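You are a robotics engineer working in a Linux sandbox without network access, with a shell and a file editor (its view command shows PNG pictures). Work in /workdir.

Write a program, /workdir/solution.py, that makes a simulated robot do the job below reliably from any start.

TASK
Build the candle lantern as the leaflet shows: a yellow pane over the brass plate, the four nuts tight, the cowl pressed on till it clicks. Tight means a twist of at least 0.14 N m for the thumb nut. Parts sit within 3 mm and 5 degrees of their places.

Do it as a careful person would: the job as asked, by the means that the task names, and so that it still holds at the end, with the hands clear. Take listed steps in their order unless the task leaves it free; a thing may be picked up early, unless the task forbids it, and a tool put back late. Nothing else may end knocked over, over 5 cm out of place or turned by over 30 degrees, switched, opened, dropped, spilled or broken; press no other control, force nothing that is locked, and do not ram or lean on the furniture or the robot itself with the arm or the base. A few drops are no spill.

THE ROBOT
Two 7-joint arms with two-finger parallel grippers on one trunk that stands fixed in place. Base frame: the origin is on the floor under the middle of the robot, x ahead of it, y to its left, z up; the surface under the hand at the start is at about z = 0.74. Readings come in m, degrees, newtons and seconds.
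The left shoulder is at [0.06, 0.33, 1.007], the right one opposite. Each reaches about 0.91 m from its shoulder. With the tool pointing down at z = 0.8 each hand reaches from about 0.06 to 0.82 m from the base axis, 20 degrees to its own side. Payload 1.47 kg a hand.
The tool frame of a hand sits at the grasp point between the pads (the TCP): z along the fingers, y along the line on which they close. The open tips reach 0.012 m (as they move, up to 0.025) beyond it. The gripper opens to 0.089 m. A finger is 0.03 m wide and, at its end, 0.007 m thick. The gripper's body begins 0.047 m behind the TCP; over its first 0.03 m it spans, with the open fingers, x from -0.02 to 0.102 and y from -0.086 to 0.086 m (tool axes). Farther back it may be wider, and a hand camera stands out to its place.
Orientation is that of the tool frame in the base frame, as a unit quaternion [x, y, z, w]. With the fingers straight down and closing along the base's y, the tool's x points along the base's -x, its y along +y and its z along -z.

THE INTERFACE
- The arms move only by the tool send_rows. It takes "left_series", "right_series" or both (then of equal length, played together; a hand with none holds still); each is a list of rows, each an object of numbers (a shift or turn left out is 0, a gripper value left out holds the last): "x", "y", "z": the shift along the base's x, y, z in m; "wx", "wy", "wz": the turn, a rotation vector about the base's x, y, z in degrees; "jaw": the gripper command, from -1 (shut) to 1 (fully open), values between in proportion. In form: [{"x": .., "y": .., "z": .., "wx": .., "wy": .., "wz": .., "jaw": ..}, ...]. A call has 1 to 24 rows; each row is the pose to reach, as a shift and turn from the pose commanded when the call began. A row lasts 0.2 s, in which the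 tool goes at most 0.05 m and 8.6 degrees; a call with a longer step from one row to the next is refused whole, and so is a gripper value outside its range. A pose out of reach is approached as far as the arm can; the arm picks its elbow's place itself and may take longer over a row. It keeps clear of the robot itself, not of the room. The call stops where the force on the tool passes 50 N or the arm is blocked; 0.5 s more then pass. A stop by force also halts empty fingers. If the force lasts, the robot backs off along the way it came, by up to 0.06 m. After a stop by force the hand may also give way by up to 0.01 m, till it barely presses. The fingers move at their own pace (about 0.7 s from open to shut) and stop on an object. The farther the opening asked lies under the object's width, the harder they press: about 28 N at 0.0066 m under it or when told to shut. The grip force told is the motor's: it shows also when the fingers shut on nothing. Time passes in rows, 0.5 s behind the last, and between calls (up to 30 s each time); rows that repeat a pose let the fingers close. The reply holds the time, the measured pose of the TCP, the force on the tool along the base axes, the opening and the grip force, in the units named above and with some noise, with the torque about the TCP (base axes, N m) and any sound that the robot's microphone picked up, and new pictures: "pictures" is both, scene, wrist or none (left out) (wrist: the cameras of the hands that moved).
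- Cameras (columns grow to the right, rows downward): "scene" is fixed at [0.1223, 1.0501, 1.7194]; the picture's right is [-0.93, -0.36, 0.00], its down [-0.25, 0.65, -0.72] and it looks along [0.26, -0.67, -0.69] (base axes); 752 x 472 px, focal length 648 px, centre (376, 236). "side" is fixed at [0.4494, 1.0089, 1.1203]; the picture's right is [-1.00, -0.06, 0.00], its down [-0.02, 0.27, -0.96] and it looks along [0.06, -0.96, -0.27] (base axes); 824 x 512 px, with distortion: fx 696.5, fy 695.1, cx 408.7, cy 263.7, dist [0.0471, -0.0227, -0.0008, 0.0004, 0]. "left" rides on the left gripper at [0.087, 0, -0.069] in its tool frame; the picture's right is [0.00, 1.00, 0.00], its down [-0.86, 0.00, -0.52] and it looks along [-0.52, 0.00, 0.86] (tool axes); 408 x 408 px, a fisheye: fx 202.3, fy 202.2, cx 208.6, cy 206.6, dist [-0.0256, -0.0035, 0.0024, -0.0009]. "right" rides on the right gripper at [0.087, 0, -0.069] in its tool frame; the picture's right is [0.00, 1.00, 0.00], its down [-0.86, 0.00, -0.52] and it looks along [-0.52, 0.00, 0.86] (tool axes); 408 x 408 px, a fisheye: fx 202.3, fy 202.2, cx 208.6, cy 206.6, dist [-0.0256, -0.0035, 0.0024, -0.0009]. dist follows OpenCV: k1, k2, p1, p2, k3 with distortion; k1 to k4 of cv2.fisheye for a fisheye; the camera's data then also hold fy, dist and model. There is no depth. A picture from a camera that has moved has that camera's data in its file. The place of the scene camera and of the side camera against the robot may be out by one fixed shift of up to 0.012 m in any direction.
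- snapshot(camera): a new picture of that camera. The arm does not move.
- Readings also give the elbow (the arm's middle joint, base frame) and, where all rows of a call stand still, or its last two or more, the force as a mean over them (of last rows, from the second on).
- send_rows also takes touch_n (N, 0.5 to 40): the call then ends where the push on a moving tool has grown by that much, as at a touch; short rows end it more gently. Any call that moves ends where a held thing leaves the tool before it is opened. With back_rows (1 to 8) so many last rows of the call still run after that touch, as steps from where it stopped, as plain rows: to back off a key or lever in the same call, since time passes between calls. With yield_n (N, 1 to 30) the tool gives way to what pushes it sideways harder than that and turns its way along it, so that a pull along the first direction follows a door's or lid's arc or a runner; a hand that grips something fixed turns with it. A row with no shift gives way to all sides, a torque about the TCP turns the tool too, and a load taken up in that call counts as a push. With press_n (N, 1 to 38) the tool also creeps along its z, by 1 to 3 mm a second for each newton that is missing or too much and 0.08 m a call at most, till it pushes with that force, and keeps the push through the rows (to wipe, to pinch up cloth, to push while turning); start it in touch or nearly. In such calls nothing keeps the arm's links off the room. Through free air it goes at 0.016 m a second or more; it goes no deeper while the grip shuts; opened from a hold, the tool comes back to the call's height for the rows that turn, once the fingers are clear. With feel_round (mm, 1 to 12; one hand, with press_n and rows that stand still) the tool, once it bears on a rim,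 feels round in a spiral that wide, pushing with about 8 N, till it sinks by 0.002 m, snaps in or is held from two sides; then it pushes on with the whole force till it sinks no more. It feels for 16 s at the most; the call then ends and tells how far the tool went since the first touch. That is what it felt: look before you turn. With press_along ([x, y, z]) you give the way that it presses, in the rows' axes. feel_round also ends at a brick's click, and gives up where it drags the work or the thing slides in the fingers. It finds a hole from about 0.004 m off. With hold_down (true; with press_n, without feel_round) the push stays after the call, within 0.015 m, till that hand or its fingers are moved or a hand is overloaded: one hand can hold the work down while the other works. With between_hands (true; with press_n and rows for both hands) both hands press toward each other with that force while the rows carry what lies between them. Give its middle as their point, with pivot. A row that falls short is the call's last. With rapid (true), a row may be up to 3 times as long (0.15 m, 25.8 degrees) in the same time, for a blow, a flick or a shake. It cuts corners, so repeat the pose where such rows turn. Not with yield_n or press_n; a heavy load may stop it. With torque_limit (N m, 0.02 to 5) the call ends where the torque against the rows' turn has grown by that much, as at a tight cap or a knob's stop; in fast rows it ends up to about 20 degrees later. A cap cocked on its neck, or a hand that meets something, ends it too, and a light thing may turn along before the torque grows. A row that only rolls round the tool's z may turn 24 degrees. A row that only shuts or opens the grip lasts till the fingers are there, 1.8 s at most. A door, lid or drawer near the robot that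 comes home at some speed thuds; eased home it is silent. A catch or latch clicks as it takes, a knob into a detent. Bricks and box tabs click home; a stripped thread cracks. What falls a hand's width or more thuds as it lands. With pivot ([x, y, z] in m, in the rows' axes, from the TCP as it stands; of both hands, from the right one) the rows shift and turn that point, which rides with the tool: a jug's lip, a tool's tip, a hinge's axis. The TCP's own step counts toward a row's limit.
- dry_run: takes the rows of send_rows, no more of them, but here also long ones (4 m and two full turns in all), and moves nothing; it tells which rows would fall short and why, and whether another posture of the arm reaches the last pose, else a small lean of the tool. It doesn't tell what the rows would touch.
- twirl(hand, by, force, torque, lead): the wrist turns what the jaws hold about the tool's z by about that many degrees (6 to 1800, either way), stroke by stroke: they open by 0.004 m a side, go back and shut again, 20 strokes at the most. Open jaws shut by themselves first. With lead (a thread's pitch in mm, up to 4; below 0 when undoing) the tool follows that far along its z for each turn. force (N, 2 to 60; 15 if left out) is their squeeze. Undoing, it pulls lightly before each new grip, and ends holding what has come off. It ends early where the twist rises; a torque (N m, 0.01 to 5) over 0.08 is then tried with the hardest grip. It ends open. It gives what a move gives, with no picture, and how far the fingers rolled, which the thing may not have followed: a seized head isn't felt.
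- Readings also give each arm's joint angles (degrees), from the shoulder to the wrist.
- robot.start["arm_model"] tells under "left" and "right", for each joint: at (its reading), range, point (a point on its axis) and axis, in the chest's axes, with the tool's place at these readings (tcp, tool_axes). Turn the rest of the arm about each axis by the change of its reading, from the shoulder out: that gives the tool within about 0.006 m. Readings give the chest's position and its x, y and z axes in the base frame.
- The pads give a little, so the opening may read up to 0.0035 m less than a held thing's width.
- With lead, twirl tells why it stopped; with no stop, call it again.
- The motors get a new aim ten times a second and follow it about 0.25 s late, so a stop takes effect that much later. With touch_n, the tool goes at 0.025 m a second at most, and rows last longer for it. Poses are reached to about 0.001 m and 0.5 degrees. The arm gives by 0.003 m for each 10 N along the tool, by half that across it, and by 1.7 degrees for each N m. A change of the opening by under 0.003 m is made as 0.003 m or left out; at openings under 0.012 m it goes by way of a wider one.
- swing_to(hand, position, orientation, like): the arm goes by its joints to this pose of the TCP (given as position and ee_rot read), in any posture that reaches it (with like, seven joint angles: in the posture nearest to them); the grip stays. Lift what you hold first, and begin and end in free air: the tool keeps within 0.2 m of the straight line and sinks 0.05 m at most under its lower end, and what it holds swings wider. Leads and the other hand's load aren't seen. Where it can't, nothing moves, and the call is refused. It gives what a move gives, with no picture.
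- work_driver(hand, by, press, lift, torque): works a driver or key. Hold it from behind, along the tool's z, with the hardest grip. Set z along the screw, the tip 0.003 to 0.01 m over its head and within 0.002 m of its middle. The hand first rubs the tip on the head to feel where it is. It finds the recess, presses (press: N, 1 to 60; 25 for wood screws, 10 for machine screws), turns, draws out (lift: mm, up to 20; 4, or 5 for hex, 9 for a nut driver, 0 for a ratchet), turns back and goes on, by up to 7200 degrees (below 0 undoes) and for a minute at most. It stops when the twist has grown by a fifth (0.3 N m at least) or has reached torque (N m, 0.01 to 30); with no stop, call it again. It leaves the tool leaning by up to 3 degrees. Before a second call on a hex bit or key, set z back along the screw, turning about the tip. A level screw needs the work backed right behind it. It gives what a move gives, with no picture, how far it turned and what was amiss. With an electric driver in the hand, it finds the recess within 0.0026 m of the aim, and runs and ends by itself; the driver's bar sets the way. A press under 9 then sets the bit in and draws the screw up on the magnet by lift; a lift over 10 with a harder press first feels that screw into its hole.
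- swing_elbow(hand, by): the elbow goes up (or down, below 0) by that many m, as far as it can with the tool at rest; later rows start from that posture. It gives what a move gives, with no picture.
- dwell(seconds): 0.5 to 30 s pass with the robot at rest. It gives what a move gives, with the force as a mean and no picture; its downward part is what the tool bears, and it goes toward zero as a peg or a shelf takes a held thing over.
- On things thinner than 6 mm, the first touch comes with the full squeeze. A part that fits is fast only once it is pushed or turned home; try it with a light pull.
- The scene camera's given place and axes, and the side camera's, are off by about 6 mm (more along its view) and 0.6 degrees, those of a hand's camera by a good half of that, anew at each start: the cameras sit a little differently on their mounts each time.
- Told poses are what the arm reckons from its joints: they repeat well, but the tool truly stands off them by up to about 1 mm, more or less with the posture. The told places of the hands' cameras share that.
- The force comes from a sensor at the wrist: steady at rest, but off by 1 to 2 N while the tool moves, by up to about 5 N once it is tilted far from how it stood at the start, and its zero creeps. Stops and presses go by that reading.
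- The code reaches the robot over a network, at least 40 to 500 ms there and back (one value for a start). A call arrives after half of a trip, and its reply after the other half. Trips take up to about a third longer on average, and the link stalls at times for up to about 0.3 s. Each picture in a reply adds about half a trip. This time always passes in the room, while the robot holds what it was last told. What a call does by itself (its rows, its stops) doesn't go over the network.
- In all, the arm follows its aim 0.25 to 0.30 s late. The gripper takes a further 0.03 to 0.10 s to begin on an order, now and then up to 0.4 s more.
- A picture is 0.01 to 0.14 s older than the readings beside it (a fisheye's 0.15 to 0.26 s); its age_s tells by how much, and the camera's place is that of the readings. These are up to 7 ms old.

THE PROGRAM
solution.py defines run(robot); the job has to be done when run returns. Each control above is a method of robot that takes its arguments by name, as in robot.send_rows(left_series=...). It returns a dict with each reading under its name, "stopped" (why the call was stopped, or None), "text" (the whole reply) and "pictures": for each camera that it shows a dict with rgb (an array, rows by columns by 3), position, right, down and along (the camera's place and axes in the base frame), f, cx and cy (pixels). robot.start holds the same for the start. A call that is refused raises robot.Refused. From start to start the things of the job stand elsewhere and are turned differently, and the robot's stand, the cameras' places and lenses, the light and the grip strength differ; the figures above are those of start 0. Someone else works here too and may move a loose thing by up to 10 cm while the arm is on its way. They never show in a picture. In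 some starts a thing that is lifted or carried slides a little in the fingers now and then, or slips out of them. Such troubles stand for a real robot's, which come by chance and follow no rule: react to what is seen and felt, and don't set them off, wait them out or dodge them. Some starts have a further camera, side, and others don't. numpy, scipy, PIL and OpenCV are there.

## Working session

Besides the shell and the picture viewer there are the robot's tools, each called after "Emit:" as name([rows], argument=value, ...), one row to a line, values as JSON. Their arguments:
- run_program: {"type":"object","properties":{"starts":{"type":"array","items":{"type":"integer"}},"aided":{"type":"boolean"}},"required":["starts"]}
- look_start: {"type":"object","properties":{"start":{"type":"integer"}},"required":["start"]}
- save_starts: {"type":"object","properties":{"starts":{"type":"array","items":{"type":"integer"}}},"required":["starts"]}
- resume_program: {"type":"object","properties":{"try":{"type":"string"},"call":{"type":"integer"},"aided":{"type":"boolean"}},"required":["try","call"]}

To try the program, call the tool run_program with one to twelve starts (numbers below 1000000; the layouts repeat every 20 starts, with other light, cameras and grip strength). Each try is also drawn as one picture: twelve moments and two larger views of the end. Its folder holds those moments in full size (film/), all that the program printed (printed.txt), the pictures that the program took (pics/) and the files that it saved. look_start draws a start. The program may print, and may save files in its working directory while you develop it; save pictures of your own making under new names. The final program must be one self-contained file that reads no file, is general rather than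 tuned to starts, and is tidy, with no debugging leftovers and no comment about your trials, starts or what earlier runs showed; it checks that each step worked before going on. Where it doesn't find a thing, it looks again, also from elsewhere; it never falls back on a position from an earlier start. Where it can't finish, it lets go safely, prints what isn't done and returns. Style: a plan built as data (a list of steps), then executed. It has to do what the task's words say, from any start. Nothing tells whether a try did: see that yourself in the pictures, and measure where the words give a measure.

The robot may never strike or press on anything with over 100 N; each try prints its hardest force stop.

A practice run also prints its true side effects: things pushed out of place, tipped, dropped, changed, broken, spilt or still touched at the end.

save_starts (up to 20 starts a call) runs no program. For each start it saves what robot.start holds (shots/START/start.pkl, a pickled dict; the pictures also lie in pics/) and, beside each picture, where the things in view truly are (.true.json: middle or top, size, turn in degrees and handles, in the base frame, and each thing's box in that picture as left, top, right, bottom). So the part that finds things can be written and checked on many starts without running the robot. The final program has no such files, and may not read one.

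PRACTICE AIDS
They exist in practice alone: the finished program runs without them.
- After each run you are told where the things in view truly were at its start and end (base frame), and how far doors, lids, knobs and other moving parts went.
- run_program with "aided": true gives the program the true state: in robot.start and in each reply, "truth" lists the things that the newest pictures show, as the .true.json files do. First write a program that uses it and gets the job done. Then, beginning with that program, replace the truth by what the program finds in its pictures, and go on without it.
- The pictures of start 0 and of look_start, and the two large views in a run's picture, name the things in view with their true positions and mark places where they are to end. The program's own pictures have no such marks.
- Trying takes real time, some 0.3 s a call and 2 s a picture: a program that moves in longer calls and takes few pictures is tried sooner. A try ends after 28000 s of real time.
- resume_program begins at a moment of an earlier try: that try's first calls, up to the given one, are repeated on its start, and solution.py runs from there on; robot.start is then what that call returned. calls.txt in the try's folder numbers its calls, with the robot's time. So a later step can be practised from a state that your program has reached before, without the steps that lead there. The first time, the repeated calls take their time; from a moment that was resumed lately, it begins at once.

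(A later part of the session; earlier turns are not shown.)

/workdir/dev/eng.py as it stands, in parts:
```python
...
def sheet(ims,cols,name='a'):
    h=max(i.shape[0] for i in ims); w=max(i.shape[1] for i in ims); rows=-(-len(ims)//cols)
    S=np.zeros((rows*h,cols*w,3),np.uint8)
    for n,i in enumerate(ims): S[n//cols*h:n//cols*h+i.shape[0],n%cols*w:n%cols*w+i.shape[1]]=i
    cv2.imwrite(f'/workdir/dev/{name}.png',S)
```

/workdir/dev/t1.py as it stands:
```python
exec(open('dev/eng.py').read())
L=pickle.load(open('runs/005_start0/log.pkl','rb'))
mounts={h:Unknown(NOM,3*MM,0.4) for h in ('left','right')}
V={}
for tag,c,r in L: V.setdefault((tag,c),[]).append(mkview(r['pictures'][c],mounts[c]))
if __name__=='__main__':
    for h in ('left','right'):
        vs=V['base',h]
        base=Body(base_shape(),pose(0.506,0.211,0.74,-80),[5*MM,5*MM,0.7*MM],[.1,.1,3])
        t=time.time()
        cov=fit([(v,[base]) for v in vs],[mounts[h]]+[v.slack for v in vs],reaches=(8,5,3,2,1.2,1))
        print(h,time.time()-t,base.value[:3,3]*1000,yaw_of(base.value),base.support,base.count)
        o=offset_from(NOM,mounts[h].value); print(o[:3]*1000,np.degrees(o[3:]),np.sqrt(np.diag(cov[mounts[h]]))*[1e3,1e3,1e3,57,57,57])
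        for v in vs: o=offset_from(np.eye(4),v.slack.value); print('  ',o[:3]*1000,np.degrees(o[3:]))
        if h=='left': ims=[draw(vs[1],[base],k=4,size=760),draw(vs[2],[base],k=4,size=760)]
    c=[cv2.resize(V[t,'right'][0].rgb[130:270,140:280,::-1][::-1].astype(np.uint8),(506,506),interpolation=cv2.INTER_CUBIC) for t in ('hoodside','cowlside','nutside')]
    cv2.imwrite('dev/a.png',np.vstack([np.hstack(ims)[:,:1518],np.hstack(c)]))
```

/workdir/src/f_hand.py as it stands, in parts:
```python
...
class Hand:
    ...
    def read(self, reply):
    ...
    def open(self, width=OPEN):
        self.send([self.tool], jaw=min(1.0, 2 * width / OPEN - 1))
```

```bash
cd /workdir && cat src/d_vision.py src/f_hand.py
```

```text
# ---------------------------------------------------------------------------
# Pictures of the hand cameras, and fitting shapes to their edges
# ---------------------------------------------------------------------------

COLOURS = np.array([[200, 160, 105], [100, 68, 50], [165, 125, 30], [205, 200, 190], [185, 45, 40],
                    [190, 100, 55], [50, 52, 55], [200, 150, 22], [45, 115, 120], [35, 22, 12],
                    [185, 160, 110], [205, 175, 70], [40, 38, 36]], float)
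FIELD_OF_VIEW = 63.0


class Unknown:
    """A pose to be estimated, with what is known about it beforehand."""

    def __init__(self, value, shift, angle):
        self.value = value.copy()
        self.expect(shift, angle)

    def expect(self, shift, angle):
        """Take the present value as the prior, with these spreads (m, degrees) on its own axes."""
        spread = np.r_[np.broadcast_to(shift, 3), np.radians(np.broadcast_to(angle, 3))]
        self.prior, self.weight = self.value.copy(), np.diag(spread ** -2.0)


class Body(Unknown):
    """A shape that rests in the base frame or, if held, in the tool frame."""

    def __init__(self, shape, value, shift, angle, held=False):
        super().__init__(value, shift, angle)
        self.shape, self.held = shape, held
        self.support, self.count = 0.0, 0

    def place(self, view):
        return view.tool @ view.slack.value @ self.value if self.held else self.value


class View:
    """One picture of a hand camera, with the tool's pose and the camera's mount on it."""

    def __init__(self, picture, tool, mount, gap):
        self.rgb = np.asarray(picture["rgb"], np.float32)
        self.tool, self.mount, self.gap = tool, mount, gap
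        self.slack = Unknown(np.eye(4), 0.4 * MM, 0.08)
        self.focal = np.array([picture["f"], picture.get("fy", picture["f"])])
        self.centre = np.array([picture["cx"], picture["cy"]])
        self.angles = np.linspace(0, 1.6, 3201)
        self.radii = self.angles * (1 + sum(k * self.angles ** (2 * i + 2) for i, k in enumerate(picture["dist"])))

    @property
    def camera(self):
        return self.tool @ self.slack.value @ self.mount.value

    @property
    def eye(self):
        return self.camera[:3, 3]

    def project(self, points):
        local = apply(inverse(self.camera), points)
        sideways = np.maximum(np.hypot(local[..., 0], local[..., 1]), 1e-9)
        radius = np.interp(np.arctan2(sideways, local[..., 2]), self.angles, self.radii)
        return self.centre + self.focal * local[..., :2] * (radius / sideways)[..., None]

    def rays(self, pixels):
        flat = (pixels - self.centre) / self.focal
        radius = np.maximum(np.linalg.norm(flat, axis=-1, keepdims=True), 1e-9)
        angle = np.interp(radius, self.radii, self.angles)
        return np.concatenate([flat / radius * np.sin(angle), np.cos(angle)], -1) @ self.camera[:3, :3].T

    def inside(self, pixels, margin=5):
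        size = np.array(self.rgb.shape[1::-1])
        limit = np.interp(math.radians(FIELD_OF_VIEW), self.angles, self.radii)
        return (np.all((pixels > margin) & (pixels < size - 1 - margin), -1)
                & (np.linalg.norm((pixels - self.centre) / self.focal, axis=-1) < limit))

    def colours(self, pixels, image=None, order=cv2.INTER_CUBIC):
        """The picture's values at pixels, an array of rows by columns by 2."""
        image = self.rgb if image is None else image
        return cv2.remap(image, np.ascontiguousarray(pixels, np.float32), None, order)

    def gripper(self):
        return gripper_shape(self.gap), self.tool @ self.slack.value


class Edges:
    """The edge points of one body that one view shows, with the step in colour expected there."""

    def __init__(self, view, body, scene):
        self.view, self.body = view, body
        place, eye = body.place(view), view.eye
        step = 2.0 * math.dist(eye, apply(place, body.shape.corners().mean(0))) / view.focal[0]
        self.points, self.directions = body.shape.edge_points(apply(inverse(place), eye), step)
        world, pixels, normals = self.locate()
        distance = np.linalg.norm(world - eye, axis=1)
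        seen = view.inside(pixels) & (cast(scene, eye, (world - eye) / distance[:, None])[0] > distance - 1.2 * MM)
        probes = pixels[seen, None] + np.array([-2.2, -0.5, 0.5, 2.2])[:, None] * normals[seen, None]
        _, material, face = cast(scene, eye, view.rays(probes.reshape(-1, 2)))
        material, face = material.reshape(-1, 4), (face + 200 * material).reshape(-1, 4)
        plain = (material[:, 0] == material[:, 1]) & (material[:, 2] == material[:, 3])
        border = material[:, 1] != material[:, 2]
        crease = (face[:, 0] == face[:, 1]) & (face[:, 2] == face[:, 3]) & (face[:, 1] != face[:, 2])
        keep = plain & (border | crease) & (material != ROBOT).all(1)
        self.points, self.directions = self.points[seen][keep], self.directions[seen][keep]
        self.border = border[keep]
        self.change = unit(COLOURS[material[keep, 2]] - COLOURS[material[keep, 1]])

    def locate(self):
        place = self.body.place(self.view)
        world = apply(place, self.points)
        pixels = self.view.project(world)
        along = unit(self.view.project(world + 1e-4 * self.directions @ place[:3, :3].T) - pixels)
        return world, pixels, np.c_[-along[:, 1], along[:, 0]]

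    def strengths(self, pixels, normals, offsets):
        """How much the picture looks like the expected edge at these offsets (px) across it."""
        line = pixels[:, None] + offsets[:, None] * normals[:, None]
        rise = self.view.colours(line + 0.6 * normals[:, None]) - self.view.colours(line - 0.6 * normals[:, None])
        size = np.linalg.norm(rise, axis=2)
        agreeing = np.einsum("nkc,nc->nk", rise, self.change)
        return np.where(self.border[:, None], np.maximum(0.7 * agreeing + 0.3 * size, 0.0), size)

    def measure(self, reach):
        """Look up to reach pixels across each edge point for the edge in the picture."""
        _, pixels, self.normals = self.locate()
        offsets = np.arange(-reach - 0.5, reach + 0.51, 0.5)
        strength = self.strengths(pixels, self.normals, offsets)
        inner = strength[:, 1:-1]
        peaks = (inner >= strength[:, :-2]) & (inner > strength[:, 2:])
        rating = peaks * inner * np.exp(-0.5 * (offsets[1:-1] / reach) ** 2)
        best, rows = rating.argmax(1) + 1, np.arange(len(pixels))
        before, peak, after = (strength[rows, best + i] for i in (-1, 0, 1))
        fine = np.clip(0.5 * (after - before) / np.maximum(2 * peak - before - after, 1e-6), -0.5, 0.5)
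        self.found = pixels + (offsets[best] + 0.5 * fine)[:, None] * self.normals
        clarity = np.clip((peak - 5.0) / 25.0, 0.0, 1.0) * (rating.max(1) > 0)
        self.trust = clarity * np.where(self.border, 1.0, 0.3)

    def linearise(self):
        """The misfits (px), and how they change with a step of the body, the tool and the mount."""
        view = self.view
        world = apply(self.body.place(view), self.points)
        pixels = view.project(world)
        misfit = ((self.found - pixels) * self.normals).sum(1)
        slope = np.stack([((view.project(world + 1e-5 * axis) - pixels) * self.normals).sum(1) * 1e5
                          for axis in np.eye(3)], 1)

        def through(frame):
            local = slope @ frame[:3, :3]
            return np.c_[local, np.cross(apply(inverse(frame), world), local)]

        terms = [(self.body, through(self.body.place(view))), (view.mount, -through(view.camera))]
        if not self.body.held:
            terms.append((view.slack, -through(view.tool @ view.slack.value)))
        return misfit, terms


def edges_of(view, bodies, others=()):
    scene = [(body.shape, body.place(view)) for body in bodies] + list(others) + [view.gripper()]
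    return [edges for edges in (Edges(view, body, scene) for body in bodies) if len(edges.points)]


def fit(sights, extra=(), others=(), reaches=(4.0, 2.5, 1.5, 1.0)):
    """Move the bodies of sights, a list of (view, bodies), and the extra unknowns to fit the pictures.

    Returns the covariance of each unknown. Each body is told which share of its edges was found.
    """
    bodies = list(dict.fromkeys(body for _, seen in sights for body in seen))
    unknowns = bodies + list(extra)
    slot = {unknown: slice(6 * i, 6 * i + 6) for i, unknown in enumerate(unknowns)}
    for reach in reaches:
        groups = [edges for view, seen in sights for edges in edges_of(view, seen, others)]
        for edges in groups:
            edges.measure(reach)
        for scale in (0.7 * reach, 0.45 * reach, 0.35 * reach):
            matrix, pull = np.zeros((6 * len(unknowns),) * 2), np.zeros(6 * len(unknowns))
            for unknown, where in slot.items():
                matrix[where, where] = unknown.weight
                pull[where] = -unknown.weight @ offset_from(unknown.prior, unknown.value)
            for edges in groups:
                misfit, terms = edges.linearise()
                weight = edges.trust / (1 + (misfit / scale) ** 2) / 0.7 ** 2
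                terms = [(slot[unknown], jacobian) for unknown, jacobian in terms if unknown in slot]
                for where, jacobian in terms:
                    pull[where] += jacobian.T @ (weight * misfit)
                    for where_too, jacobian_too in terms:
                        matrix[where, where_too] += jacobian.T @ (weight[:, None] * jacobian_too)
            step = np.linalg.solve(matrix, pull)
            for unknown, where in slot.items():
                unknown.value = nudged(unknown.value, step[where])
    for body in bodies:
        found = [((np.abs(edges.linearise()[0]) < 0.8) & (edges.trust > 0.15))[edges.border]
                 for edges in groups if edges.body is body]
        found = np.concatenate(found + [np.zeros(0)])
        body.count, body.support = len(found), float(found.sum() / max(len(found), 1))
    covariance = np.linalg.inv(matrix)
    return {unknown: covariance[where, where] for unknown, where in slot.items()}


# ---------------------------------------------------------------------------
# A hand: its moves, its fingers and its camera
# ---------------------------------------------------------------------------

OPEN = 0.089
WRIST_HEIGHT, WRIST_OFFSET = 0.247, 0.076
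EASY_REACH, FULL_REACH, NEAR_REACH = 0.625, 0.643, 0.14
ROLL_LIMIT = 155.0


class Trouble(Exception):
    """A step did not work; it may be tried again."""


class Dropped(Trouble):
    """The part has left the fingers."""


class Hand:
    def __init__(self, robot, name):
        self.robot, self.name = robot, name
        self.side = 1 if name == "left" else -1
        start = robot.start
        self.shoulder = np.add(start["chest position"], start["arm_model"][name]["point"][0])
        self.read(start)
        self.told_mount = inverse(self.tool) @ self.told_camera(start["pictures"][name])
        self.mount = Unknown(self.told_mount, 4 * MM, 0.5)
        self.held = None

    @staticmethod
    def told_camera(picture):
        axes = np.c_[picture["right"], picture["down"], picture["along"]]
        return compose(Rotation.from_matrix(axes).as_matrix(), picture["position"])

    def read(self, reply):
        def reading(key):
            return reply[f"{self.name}_{key}"]

        self.tool = compose(Rotation.from_quat(reading("ee_rot")).as_matrix(), reading("position"))
        self.gap, self.joints = reading("finger_gap"), reading("joint angles")
        self.force, self.torque = np.array(reading("contact_force")), np.array(reading("wrist_torque"))
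        self.reply, self.stopped = reply, reply["stopped"]

    def look(self):
        picture = self.robot.snapshot(camera=self.name)["pictures"][self.name]
        rotation = self.told_camera(picture)[:3, :3] @ self.told_mount[:3, :3].T
        self.tool = compose(rotation, self.tool[:3, 3])
        return View(picture, self.tool, self.mount, self.gap)

    def bearing(self, tool):
        return math.degrees(math.atan2(tool[1, 3] - self.shoulder[1], tool[0, 3] - self.shoulder[0]))

    def roll(self, tool):
        """The last joint's angle from the middle of its range, with the arm in one upright plane."""
        return wrap(yaw_of(tool) - self.bearing(tool) + 180.0)

    def stretch(self, tool):
        """The distance from the shoulder to the wrist."""
        flange = tool[:3, 3] - WRIST_HEIGHT * tool[:3, 2] - self.shoulder
        outward = flange - tool[:3, 2] * (flange @ tool[:3, 2])
        return float(np.linalg.norm(flange - WRIST_OFFSET * unit(outward)))

    def reaches(self, tool, limit=FULL_REACH):
        return NEAR_REACH < self.stretch(tool) < limit and abs(self.roll(tool)) < ROLL_LIMIT

    def send(self, path, jaw=None, **options):
        """One call through the poses of path."""
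        rows = []
        for goal in path:
            row = dict(zip(("x", "y", "z", "wx", "wy", "wz"), np.concatenate(difference(goal, self.tool)).tolist()))
            rows.append(row if jaw is None else dict(row, jaw=jaw))
        self.read(self.robot.send_rows(**{self.name + "_series": rows}, **options))

    def line(self, start, goal, pace):
        """Poses from start to goal, turning the way that keeps the last joint off its ends."""
        actual = self.side * self.joints[6]
        begin = self.bearing(start) - 180.0 + actual + wrap(self.roll(start) - actual)
        end = self.bearing(goal) - 180.0 + self.roll(goal)
        if abs(wrap(end - begin)) < 3.0:
            end = begin + wrap(end - begin)
        first, last = (pose(yaw=-yaw) @ compose(tool[:3, :3], 0.0) for yaw, tool in ((begin, start), (end, goal)))
        lean, shift = difference(last, first)[1], goal[:3, 3] - start[:3, 3]
        count = max(1, math.ceil(max(np.linalg.norm(shift) / pace, math.hypot(end - begin, *lean) / 8.0)))
        return [pose(*(start[:3, 3] + share * shift), begin + share * (end - begin)) @ turn(share * lean) @ first
                for share in np.arange(1, count + 1) / count]

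    def move(self, goal, pace=0.04, jaw=None):
        """Go straight to goal through free air and come to rest there."""
        for _ in range(5):
            path = self.line(self.tool, goal, pace)
            self.send(path[:21] + path[-1:] * (len(path) <= 21), jaw)
            if self.stopped:
                raise Trouble(f"the {self.name} hand was stopped: {self.stopped}")
            shift, rotation = difference(goal, self.tool)
            if np.linalg.norm(shift) < 2.5 * MM and np.linalg.norm(rotation) < 1.2:
                return
        raise Trouble(f"the {self.name} hand does not get to {np.round(goal[:3, 3], 3)}")

    def swing(self, goal):
        """Go to goal by the joints, ending with the elbow up."""
        posture = [-self.side * self.bearing(goal), 5.0, 0.0, 110.0, 0.0, 65.0, self.side * self.roll(goal)]
        orientation = Rotation.from_matrix(goal[:3, :3]).as_quat().tolist()
        self.read(self.robot.swing_to(hand=self.name, position=goal[:3, 3].tolist(),
                                      orientation=orientation, like=posture))

    def open(self, width=OPEN):
        self.send([self.tool], jaw=min(1.0, 2 * width / OPEN - 1))
```

```bash
cd /workdir && cat dev/parts0.py dev/eng.py dev/dim.py dev/harness.py; tail -40 solution.py
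```

```text
G=dict(bh=62,bt=16,rod=47,rr=2.5,rt=123,ph=10,pl=90,gw=2.25,gd=4,bore=3.5,fw=30,ft=10,fh=3.5,fo=62,
       nr=11,nh=14,ns=3,nb=2.5,hh=35,h0=4,h1=7,h2=30,hn=12,hr=11,ht=50,cr=17,ch=16,c0=6,cs=14,ct=22,hs=29,nc=7.5,tr=2.7,tz=108,rec=24,pk=11,dr=23,di=20,dh=16,df=2,wr=19,wh=45,
       pw=39.5,pt=1.5,pz=86)
def m(k): return G[k]*MM
SIGNS=[(1,1),(-1,1),(-1,-1),(1,-1)]
def base_shape():
    s=Shape().block(WOOD,rectangle(m('bh'),m('bh')),0,m('bt'))
    for a,b in SIGNS: s.drum(BRASS,m('rr'),m('bt'),m('tz'),a*m('rod'),b*m('rod'),rims=False).drum(THREAD,m('tr'),m('tz'),m('rt'),a*m('rod'),b*m('rod'))
    return s
def post_shape():
    h,w,d=m('ph'),m('gw'),m('ph')-m('gd'); L=m('pl')
    s=Shape()
    for x0,x1,y0,y1 in [(-h,d,-h,d),(d,h,-h,-w),(d,h,w,h),(-h,-w,d,h),(w,d,d,h)]:
        s.solid(WOOD,rectangle((x1-x0)/2,(y1-y0)/2,(x0+x1)/2,(y0+y1)/2),0,L)
    s.cage(np.array([(h,h),(w,h),(w,d),(-w,d),(-w,h),(-h,h),(-h,-h),(h,-h),(h,-w),(d,-w),(d,w),(h,w)]),0,L)
    return s.solid(HOLE,polygon(m('bore')),L-1e-4,L+1e-5).ring(m('bore'),L)
def frame_shape():
    o,w,t=m('fo'),m('fw'),m('ft'); s=Shape()
    for k in (1,-1):
        s.solid(WOOD,rectangle((o-w)/2,o,k*(o+w)/2,0),0,t).solid(WOOD,rectangle(w,(o-w)/2,0,k*(o+w)/2),0,t)
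    s.cage(rectangle(o,o),0,t).cage(rectangle(w,w),0,t)
    for a,b in SIGNS:
        r=rectangle(m('fh'),m('fh'),a*m('rod'),b*m('rod')); s.solid(HOLE,r,t-1e-4,t+1e-5).outline(r,t)
    return s
def nut_shape():
    return Shape().drum(BRASS,m('nc'),0,m('ns')).drum(BRASS,m('nr'),m('ns'),m('nh')).solid(HOLE,polygon(m('nb')),m('nh')-1e-4,m('nh')+1e-5).ring(m('nb'),m('nh'))
def hood_shape():
    return Shape().block(COPPER,rectangle(m('hs'),m('hs')),0,m('h0')).block(COPPER,rectangle(m('hh'),m('hh')),m('h0'),m('h1')).block(COPPER,rectangle(m('hh'),m('hh')),m('h1'),m('h2'),rectangle(m('hn'),m('hn'))).drum(COPPER,m('hr'),m('h2'),m('ht'))
def cowl_shape():
    return Shape().drum(BLACK,m('cr'),m('c0'),m('ch')).drum(BLACK,m('cs'),0,m('c0')).solid(BLACK,polygon(m('cr')),m('ch'),m('ct'),polygon(3*MM),smooth=True).ring(3*MM,m('ct'))
def dish_shape():
    return Shape().drum(TIN,m('dr'),0,m('dh'))
def candle_shape():
    return Shape().drum(WAX,m('wr'),0,m('wh'))
def pane_shape(c=YELLOW):
    return Shape().block(c,rectangle(m('pw'),m('pt')),0,m('pz'))
def tip_reach(gap): return float(np.interp(gap,[0,0.022,0.036,0.049,0.067,0.078,0.089],[0.0247,0.0253,0.0246,0.023,0.0194,0.0163,0.0125]))
def gripper_shape(gap):
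    s=Shape(); tip=tip_reach(gap)
    s.solid(ROBOT,rectangle(0.04,0.055),-0.16,-0.044,rectangle(0.025,0.055))
    for k in (1,-1):
        s.solid(ROBOT,rectangle(0.0165,0.0045,0,k*(gap/2+0.0035)),tip-0.05,tip+0.0005)
        s.solid(ROBOT,rectangle(0.017,0.007,0,k*(gap/2+0.007)),tip-0.05,tip-0.009)
        s.solid(ROBOT,rectangle(0.02,0.028,0,k*(gap/2+0.026)),tip-0.08,tip-0.036,rectangle(0.02,0.012,0,k*(gap/2+0.010)))
    return s
import pickle,json,glob,sys,time
for f in ['src/a_geometry.py','src/b_shapes.py','dev/parts0.py','src/d_vision.py']: exec(open('/workdir/'+f).read())
np.set_printoptions(suppress=True,precision=2,linewidth=200)
NOM=compose(np.c_[[0,1,0],[-0.8559,0,-0.5171],[-0.5171,0,0.8559]],[0.0867,0,-0.069])
def mkview(p,mount,gap=0.0888):
    C=compose(Rotation.from_matrix(np.c_[p['right'],p['down'],p['along']]).as_matrix(),p['position'])
    return View(p,C@inverse(NOM),mount,gap)
def draw(view,bodies,others=(),k=3,crop=True,size=None):
    im=cv2.resize(view.rgb[:,:,::-1],None,fx=k,fy=k,interpolation=cv2.INTER_CUBIC).clip(0,255).astype(np.uint8); allp=[]
    for e in edges_of(view,bodies,others):
        px=e.locate()[1]; allp.append(px)
        for p,b in zip(px,e.border):
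            q=np.round((p+0.5)*k-0.5).astype(int); cv2.circle(im,(int(q[0]),int(q[1])),0 if k<5 else 1,(0,255,0) if b else (255,255,0),-1)
    if crop and allp:
        a=np.vstack(allp); c=(a.min(0)+a.max(0))/2; r=(a.max(0)-a.min(0)).max()/2+8
        x0,y0=np.maximum((c-r)*k,0).astype(int); im=im[y0:y0+int(2*r*k),x0:x0+int(2*r*k)]
    return cv2.resize(im,(size,size),interpolation=cv2.INTER_CUBIC) if size else im
def sheet(ims,cols,name='a'):
    h=max(i.shape[0] for i in ims); w=max(i.shape[1] for i in ims); rows=-(-len(ims)//cols)
    S=np.zeros((rows*h,cols*w,3),np.uint8)
    for n,i in enumerate(ims): S[n//cols*h:n//cols*h+i.shape[0],n%cols*w:n%cols*w+i.shape[1]]=i
    cv2.imwrite(f'/workdir/dev/{name}.png',S)
__name__='x'
exec(open('dev/t1.py').read())
from scipy.spatial import cKDTree
def dimfit(groups,params,extra,iters=(5,3,2,1.5,1.2,1,1),others=(),fscale=False):
    """groups: list of (views, [(body,builder)])"""
    allb=[(b,f) for _,bs in groups for b,f in bs]; allb=list(dict.fromkeys(allb))
    unk=[b for b,_ in allb]+list(extra); slot={u:slice(6*i,6*i+6) for i,u in enumerate(unk)}; n0=6*len(unk); N=n0+len(params)+1
    builder=dict(allb); G0={k:G[k] for k in params}
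    for reach in iters:
        for b,f in allb: b.shape=f()
        pert={}
        for k in params:
            G[k]+=0.2; pert[k]={b:f() for b,f in allb}; G[k]-=0.2
        A=np.zeros((N,N)); g=np.zeros(N); res=[]
        for u,w in slot.items(): A[w,w]=u.weight; g[w]=-u.weight@offset_from(u.prior,u.value)
        for i,k in enumerate(params): A[n0+i,n0+i]=1/2.**2; g[n0+i]=-(G[k]-G0[k])/4
        A[-1,-1]=1 if fscale else 1e12
        for vs,bs in groups:
            for v in vs:
                for e in edges_of(v,[b for b,_ in bs],others):
                    e.measure(reach); r,terms=e.linearise(); J=np.zeros((len(r),N))
                    for u,j in terms:
                        if u in slot: J[:,slot[u]]=j
                    pl=e.body.place(v); px=e.locate()[1]; eye=apply(inverse(pl),v.eye)
                    for i,k in enumerate(params):
                        P,D=pert[k][e.body].edge_points(eye,0.3*MM)
                        idx=cKDTree(np.c_[P,np.abs(D)*0.003]).query(np.c_[e.points,np.abs(e.directions)*0.003])[1]
                        d=P[idx]-e.points; d-=(d*e.directions).sum(1)[:,None]*e.directions
                        d[np.linalg.norm(d,axis=1)<2e-5]=0
                        J[:,n0+i]=((v.project(apply(pl,e.points+d))-px)*e.normals).sum(1)/0.2
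                    J[:,-1]=((px-v.centre)*e.normals).sum(1)/v.focal[0]
                    w=e.trust/(1+(r/(0.45*reach))**2)/0.49
                    A+=J.T@(w[:,None]*J); g+=J.T@(w*r); res.append(np.abs(r[e.trust>0.5]))
        st=np.linalg.solve(A,g)
        for u,w in slot.items(): u.value=nudged(u.value,st[w])
        for i,k in enumerate(params): G[k]+=st[n0+i]
        for v in set(v for vs,_ in groups for v in vs): v.focal=v.focal+st[-1]
    C=np.sqrt(np.diag(np.linalg.inv(A)))
    print({k:(round(float(G[k]),2),round(float(C[n0+i]),2)) for i,k in enumerate(params)},'med res',np.median(np.concatenate(res)).round(3),v.focal)
    for b,f in allb: b.shape=f(); print('   ',b.value[:3,3]*1000,round(yaw_of(b.value),2),round(tilt_of(b.value),2))
def rest(sh,x,y,yaw,z=0.74,ya=3): return Body(sh,pose(x,y,z,yaw),[5*MM,5*MM,0.3*MM],[.1,.1,ya])
def sl(*keys): return [v.slack for k in keys for v in V[k]]
def showm():
    for h in mounts: o=offset_from(NOM,mounts[h].value); print(h,o[:3]*1000,np.degrees(o[3:]))

import pickle as _pk, time as _tm, traceback as _tb
class _Rec:
    def __init__(s,r): s.r=r; s.start=r.start; s.Refused=r.Refused; s.log=[('start',{},r.start)]; s.n=0
    def __getattr__(s,k):
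        f=getattr(s.r,k)
        def g(**kw):
            s.n+=1
            try: r=f(**kw)
            except s.Refused as e:
                s.log.append((k,kw,('refused',str(e)))); raise
            s.log.append((k,kw,r)); return r
        return g
_run=run
REC=None
def run(robot):
    global REC
    np.set_printoptions(suppress=True,precision=2,linewidth=200)
    REC=_Rec(robot)
    try: _run(REC)
    finally: _pk.dump(REC.log,open('log.pkl','wb'))
        self.read(self.robot.swing_to(hand=self.name, position=goal[:3, 3].tolist(),
                                      orientation=orientation, like=posture))

    def open(self, width=OPEN):
        self.send([self.tool], jaw=min(1.0, 2 * width / OPEN - 1))

SURVEY={'left':[(0.40,0.44,-50),(0.52,0.30,-160),(0.42,0.14,-290)],'right':[(0.42,-0.03,-20),(0.54,-0.18,-140),(0.42,-0.38,-270)]}
def run(robot):
    hands=[Hand(robot,n) for n in ('left','right')]
    for h in hands: print(h.name,h.joints,h.told_mount[:3,3]*1000)
    L,R=hands
    for h in hands:
        x,y,yaw=SURVEY[h.name][0]; h.swing(downward(x,y,1.0,yaw)); h.send([h.tool]); print(h.name,h.joints,h.side*h.roll(h.tool),h.stretch(h.tool))
    for i in range(3):
        for h in (R,L):
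            x,y,yaw=SURVEY[h.name][i]
            if i: h.move(downward(x,y,1.0,yaw))
        for h in hands:
            v=h.look(); print(h.name,h.joints,round(h.side*h.roll(h.tool)),(inverse(h.tool)@h.told_camera(REC.log[-1][2]['pictures'][h.name]))[:3,3]*1000)

import pickle as _pk, time as _tm, traceback as _tb
class _Rec:
    def __init__(s,r): s.r=r; s.start=r.start; s.Refused=r.Refused; s.log=[('start',{},r.start)]; s.n=0
    def __getattr__(s,k):
        f=getattr(s.r,k)
        def g(**kw):
            s.n+=1
            try: r=f(**kw)
            except s.Refused as e:
                s.log.append((k,kw,('refused',str(e)))); raise
            s.log.append((k,kw,r)); return r
        return g
_run=run
REC=None
def run(robot):
    global REC
    np.set_printoptions(suppress=True,precision=2,linewidth=200)
    REC=_Rec(robot)
    try: _run(REC)
    finally: _pk.dump(REC.log,open('log.pkl','wb'))
```

View /workdir/start0/pics/000_scene.png

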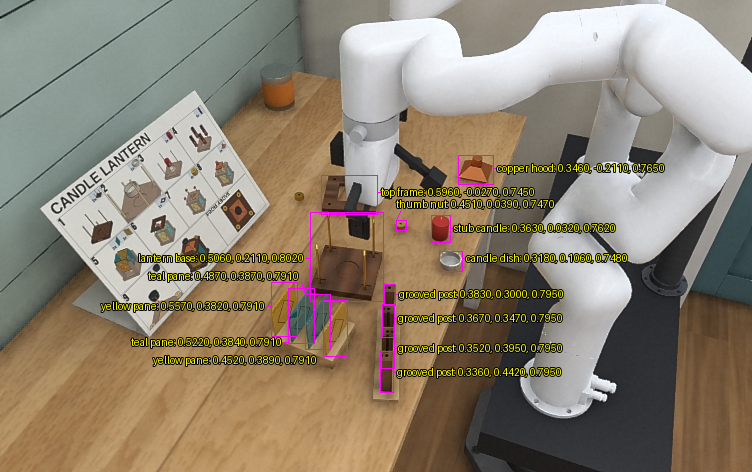

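```bash
cd /workdir && cat > dev/v1.py <<'E'
exec(open('dev/eng.py').read())
ims=[]
for s in (1,10):
    L=pickle.load(open(f'runs/006_start{s}/log.pkl','rb'))
    for n,k,r in L[1:]:
        if n=='snapshot':
            for h,p in r['pictures'].items(): ims.append(np.asarray(p['rgb'])[:,:,::-1])
sheet(ims[:6],3)
sheet(ims[6:],3,'b')
E
python dev/v1.py; cat shots/0/pics/000_scene.true.json | head -c 2500; ls runs/005_start0; cat dev/t1.py dev/t4.py
```

```text
{"time_s": 0.0, "things": [{"name": "lantern base", "centre": [0.506, 0.211, 0.802], "size": [0.124, 0.124, 0.123], "yaw": -80.0, "tilt": 0, "foot_top_z": [0.74, 0.863], "box": [310, 212, 383, 301]}, {"name": "candle dish", "centre": [0.318, 0.106, 0.748], "size": [0.046, 0.046, 0.016], "yaw": 151.0, "tilt": 0, "foot_top_z": [0.74, 0.756], "box": [439, 251, 462, 271]}, {"name": "stub candle", "centre": [0.363, 0.032, 0.762], "size": [0.038, 0.038, 0.045], "yaw": 137.0, "tilt": 0, "foot_top_z": [0.74, 0.785], "box": [431, 215, 450, 242]}, {"name": "grooved post", "centre": [0.336, 0.442, 0.795], "size": [0.02, 0.02, 0.09], "yaw": -72.0, "tilt": 0, "foot_top_z": [0.75, 0.84], "box": [380, 351, 393, 392]}, {"name": "yellow pane", "centre": [0.452, 0.389, 0.791], "size": [0.079, 0.003, 0.086], "yaw": -94.0, "tilt": 0, "foot_top_z": [0.748, 0.834], "box": [323, 300, 347, 356]}, {"name": "grooved post", "centre": [0.352, 0.395, 0.795], "size": [0.02, 0.02, 0.09], "yaw": 108.0, "tilt": 0, "foot_top_z": [0.75, 0.84], "box": [381, 327, 394, 368]}, {"name": "teal pane", "centre": [0.487, 0.387, 0.791], "size": [0.079, 0.003, 0.086], "yaw": -94.0, "tilt": 0, "foot_top_z": [0.748, 0.834], "box": [305, 294, 330, 349]}, {"name": "grooved post", "centre": [0.367, 0.347, 0.795], "size": [0.02, 0.02, 0.09], "yaw": 18.0, "tilt": 0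, "foot_top_z": [0.75, 0.84], "box": [382, 304, 394, 337]}, {"name": "yellow pane", "centre": [0.557, 0.382, 0.791], "size": [0.079, 0.003, 0.086], "yaw": -94.0, "tilt": 0, "foot_top_z": [0.748, 0.834], "box": [271, 282, 297, 336]}, {"name": "grooved post", "centre": [0.383, 0.3, 0.795], "size": [0.02, 0.02, 0.09], "yaw": -72.0, "tilt": 0, "foot_top_z": [0.75, 0.84], "box": [384, 284, 395, 305]}, {"name": "teal pane", "centre": [0.522, 0.384, 0.791], "size": [0.079, 0.003, 0.086], "yaw": -94.0, "tilt": 0, "foot_top_z": [0.748, 0.834], "box": [288, 288, 314, 343]}, {"name": "top frame", "centre": [0.596, -0.027, 0.745], "size": [0.124, 0.124, 0.01], "yaw": -164.0, "tilt": 0, "foot_top_z": [0.74, 0.75], "box": [321, 175, 377, 214]}, {"name": "copper hood", "centre": [0.346, -0.211, 0.765], "size": [0.07, 0.07, 0.05], "yaw": 93.0, "tilt": 0, "foot_top_z": [0.74, 0.79], "box": [458, 155, 493, 184]}, {"name": "thumb nut", "centre": [0.564, -0.146, 0.747], "size": [0.022, 0.022, 0.014], "yaw": 83.0, "tilt": 0, "foot_top_z": [0.74, 0.754]}, {"name": "thumb nut", "centre": [0.56, -0.218, 0.747], "size": [0.022, 0.022, 0.014], "yaw": -64.0, "tilt": 0, "footcalls.txt
film
film.png
log.pkl
pics
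printed.txt
solution.py
exec(open('dev/eng.py').read())
L=pickle.load(open('runs/005_start0/log.pkl','rb'))
mounts={h:Unknown(NOM,3*MM,0.4) for h in ('left','right')}
V={}
for tag,c,r in L: V.setdefault((tag,c),[]).append(mkview(r['pictures'][c],mounts[c]))
if __name__=='__main__':
    for h in ('left','right'):
        vs=V['base',h]
        base=Body(base_shape(),pose(0.506,0.211,0.74,-80),[5*MM,5*MM,0.7*MM],[.1,.1,3])
        t=time.time()
        cov=fit([(v,[base]) for v in vs],[mounts[h]]+[v.slack for v in vs],reaches=(8,5,3,2,1.2,1))
        print(h,time.time()-t,base.value[:3,3]*1000,yaw_of(base.value),base.support,base.count)
        o=offset_from(NOM,mounts[h].value); print(o[:3]*1000,np.degrees(o[3:]),np.sqrt(np.diag(cov[mounts[h]]))*[1e3,1e3,1e3,57,57,57])
        for v in vs: o=offset_from(np.eye(4),v.slack.value); print('  ',o[:3]*1000,np.degrees(o[3:]))
        if h=='left': ims=[draw(vs[1],[base],k=4,size=760),draw(vs[2],[base],k=4,size=760)]
    c=[cv2.resize(V[t,'right'][0].rgb[130:270,140:280,::-1][::-1].astype(np.uint8),(506,506),interpolation=cv2.INTER_CUBIC) for t in ('hoodside','cowlside','nutside')]
    cv2.imwrite('dev/a.png',np.vstack([np.hstack(ims)[:,:1518],np.hstack(c)]))
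exec(open('dev/eng.py').read())
for s in (1,3,8,10):
    L=pickle.load(open(f'runs/006_start{s}/log.pkl','rb')); last=None; out={'left':[],'right':[]}
    for k,kw,r in L:
        if k!='snapshot': last=r
        for h in ('left','right'):
            if h in r['pictures']:
                p=r['pictures'][h]; C=compose(Rotation.from_matrix(np.c_[p['right'],p['down'],p['along']]).as_matrix(),p['position']); T=C@inverse(NOM)
                out[h].append(np.r_[(T[:3,3]-last[h+'_position'])*1000, difference(T,compose(Rotation.from_quat(last[h+'_ee_rot']).as_matrix(),0))[1]])
    for h in out: print(s,h,*[o.round(2) for o in out[h]])
```

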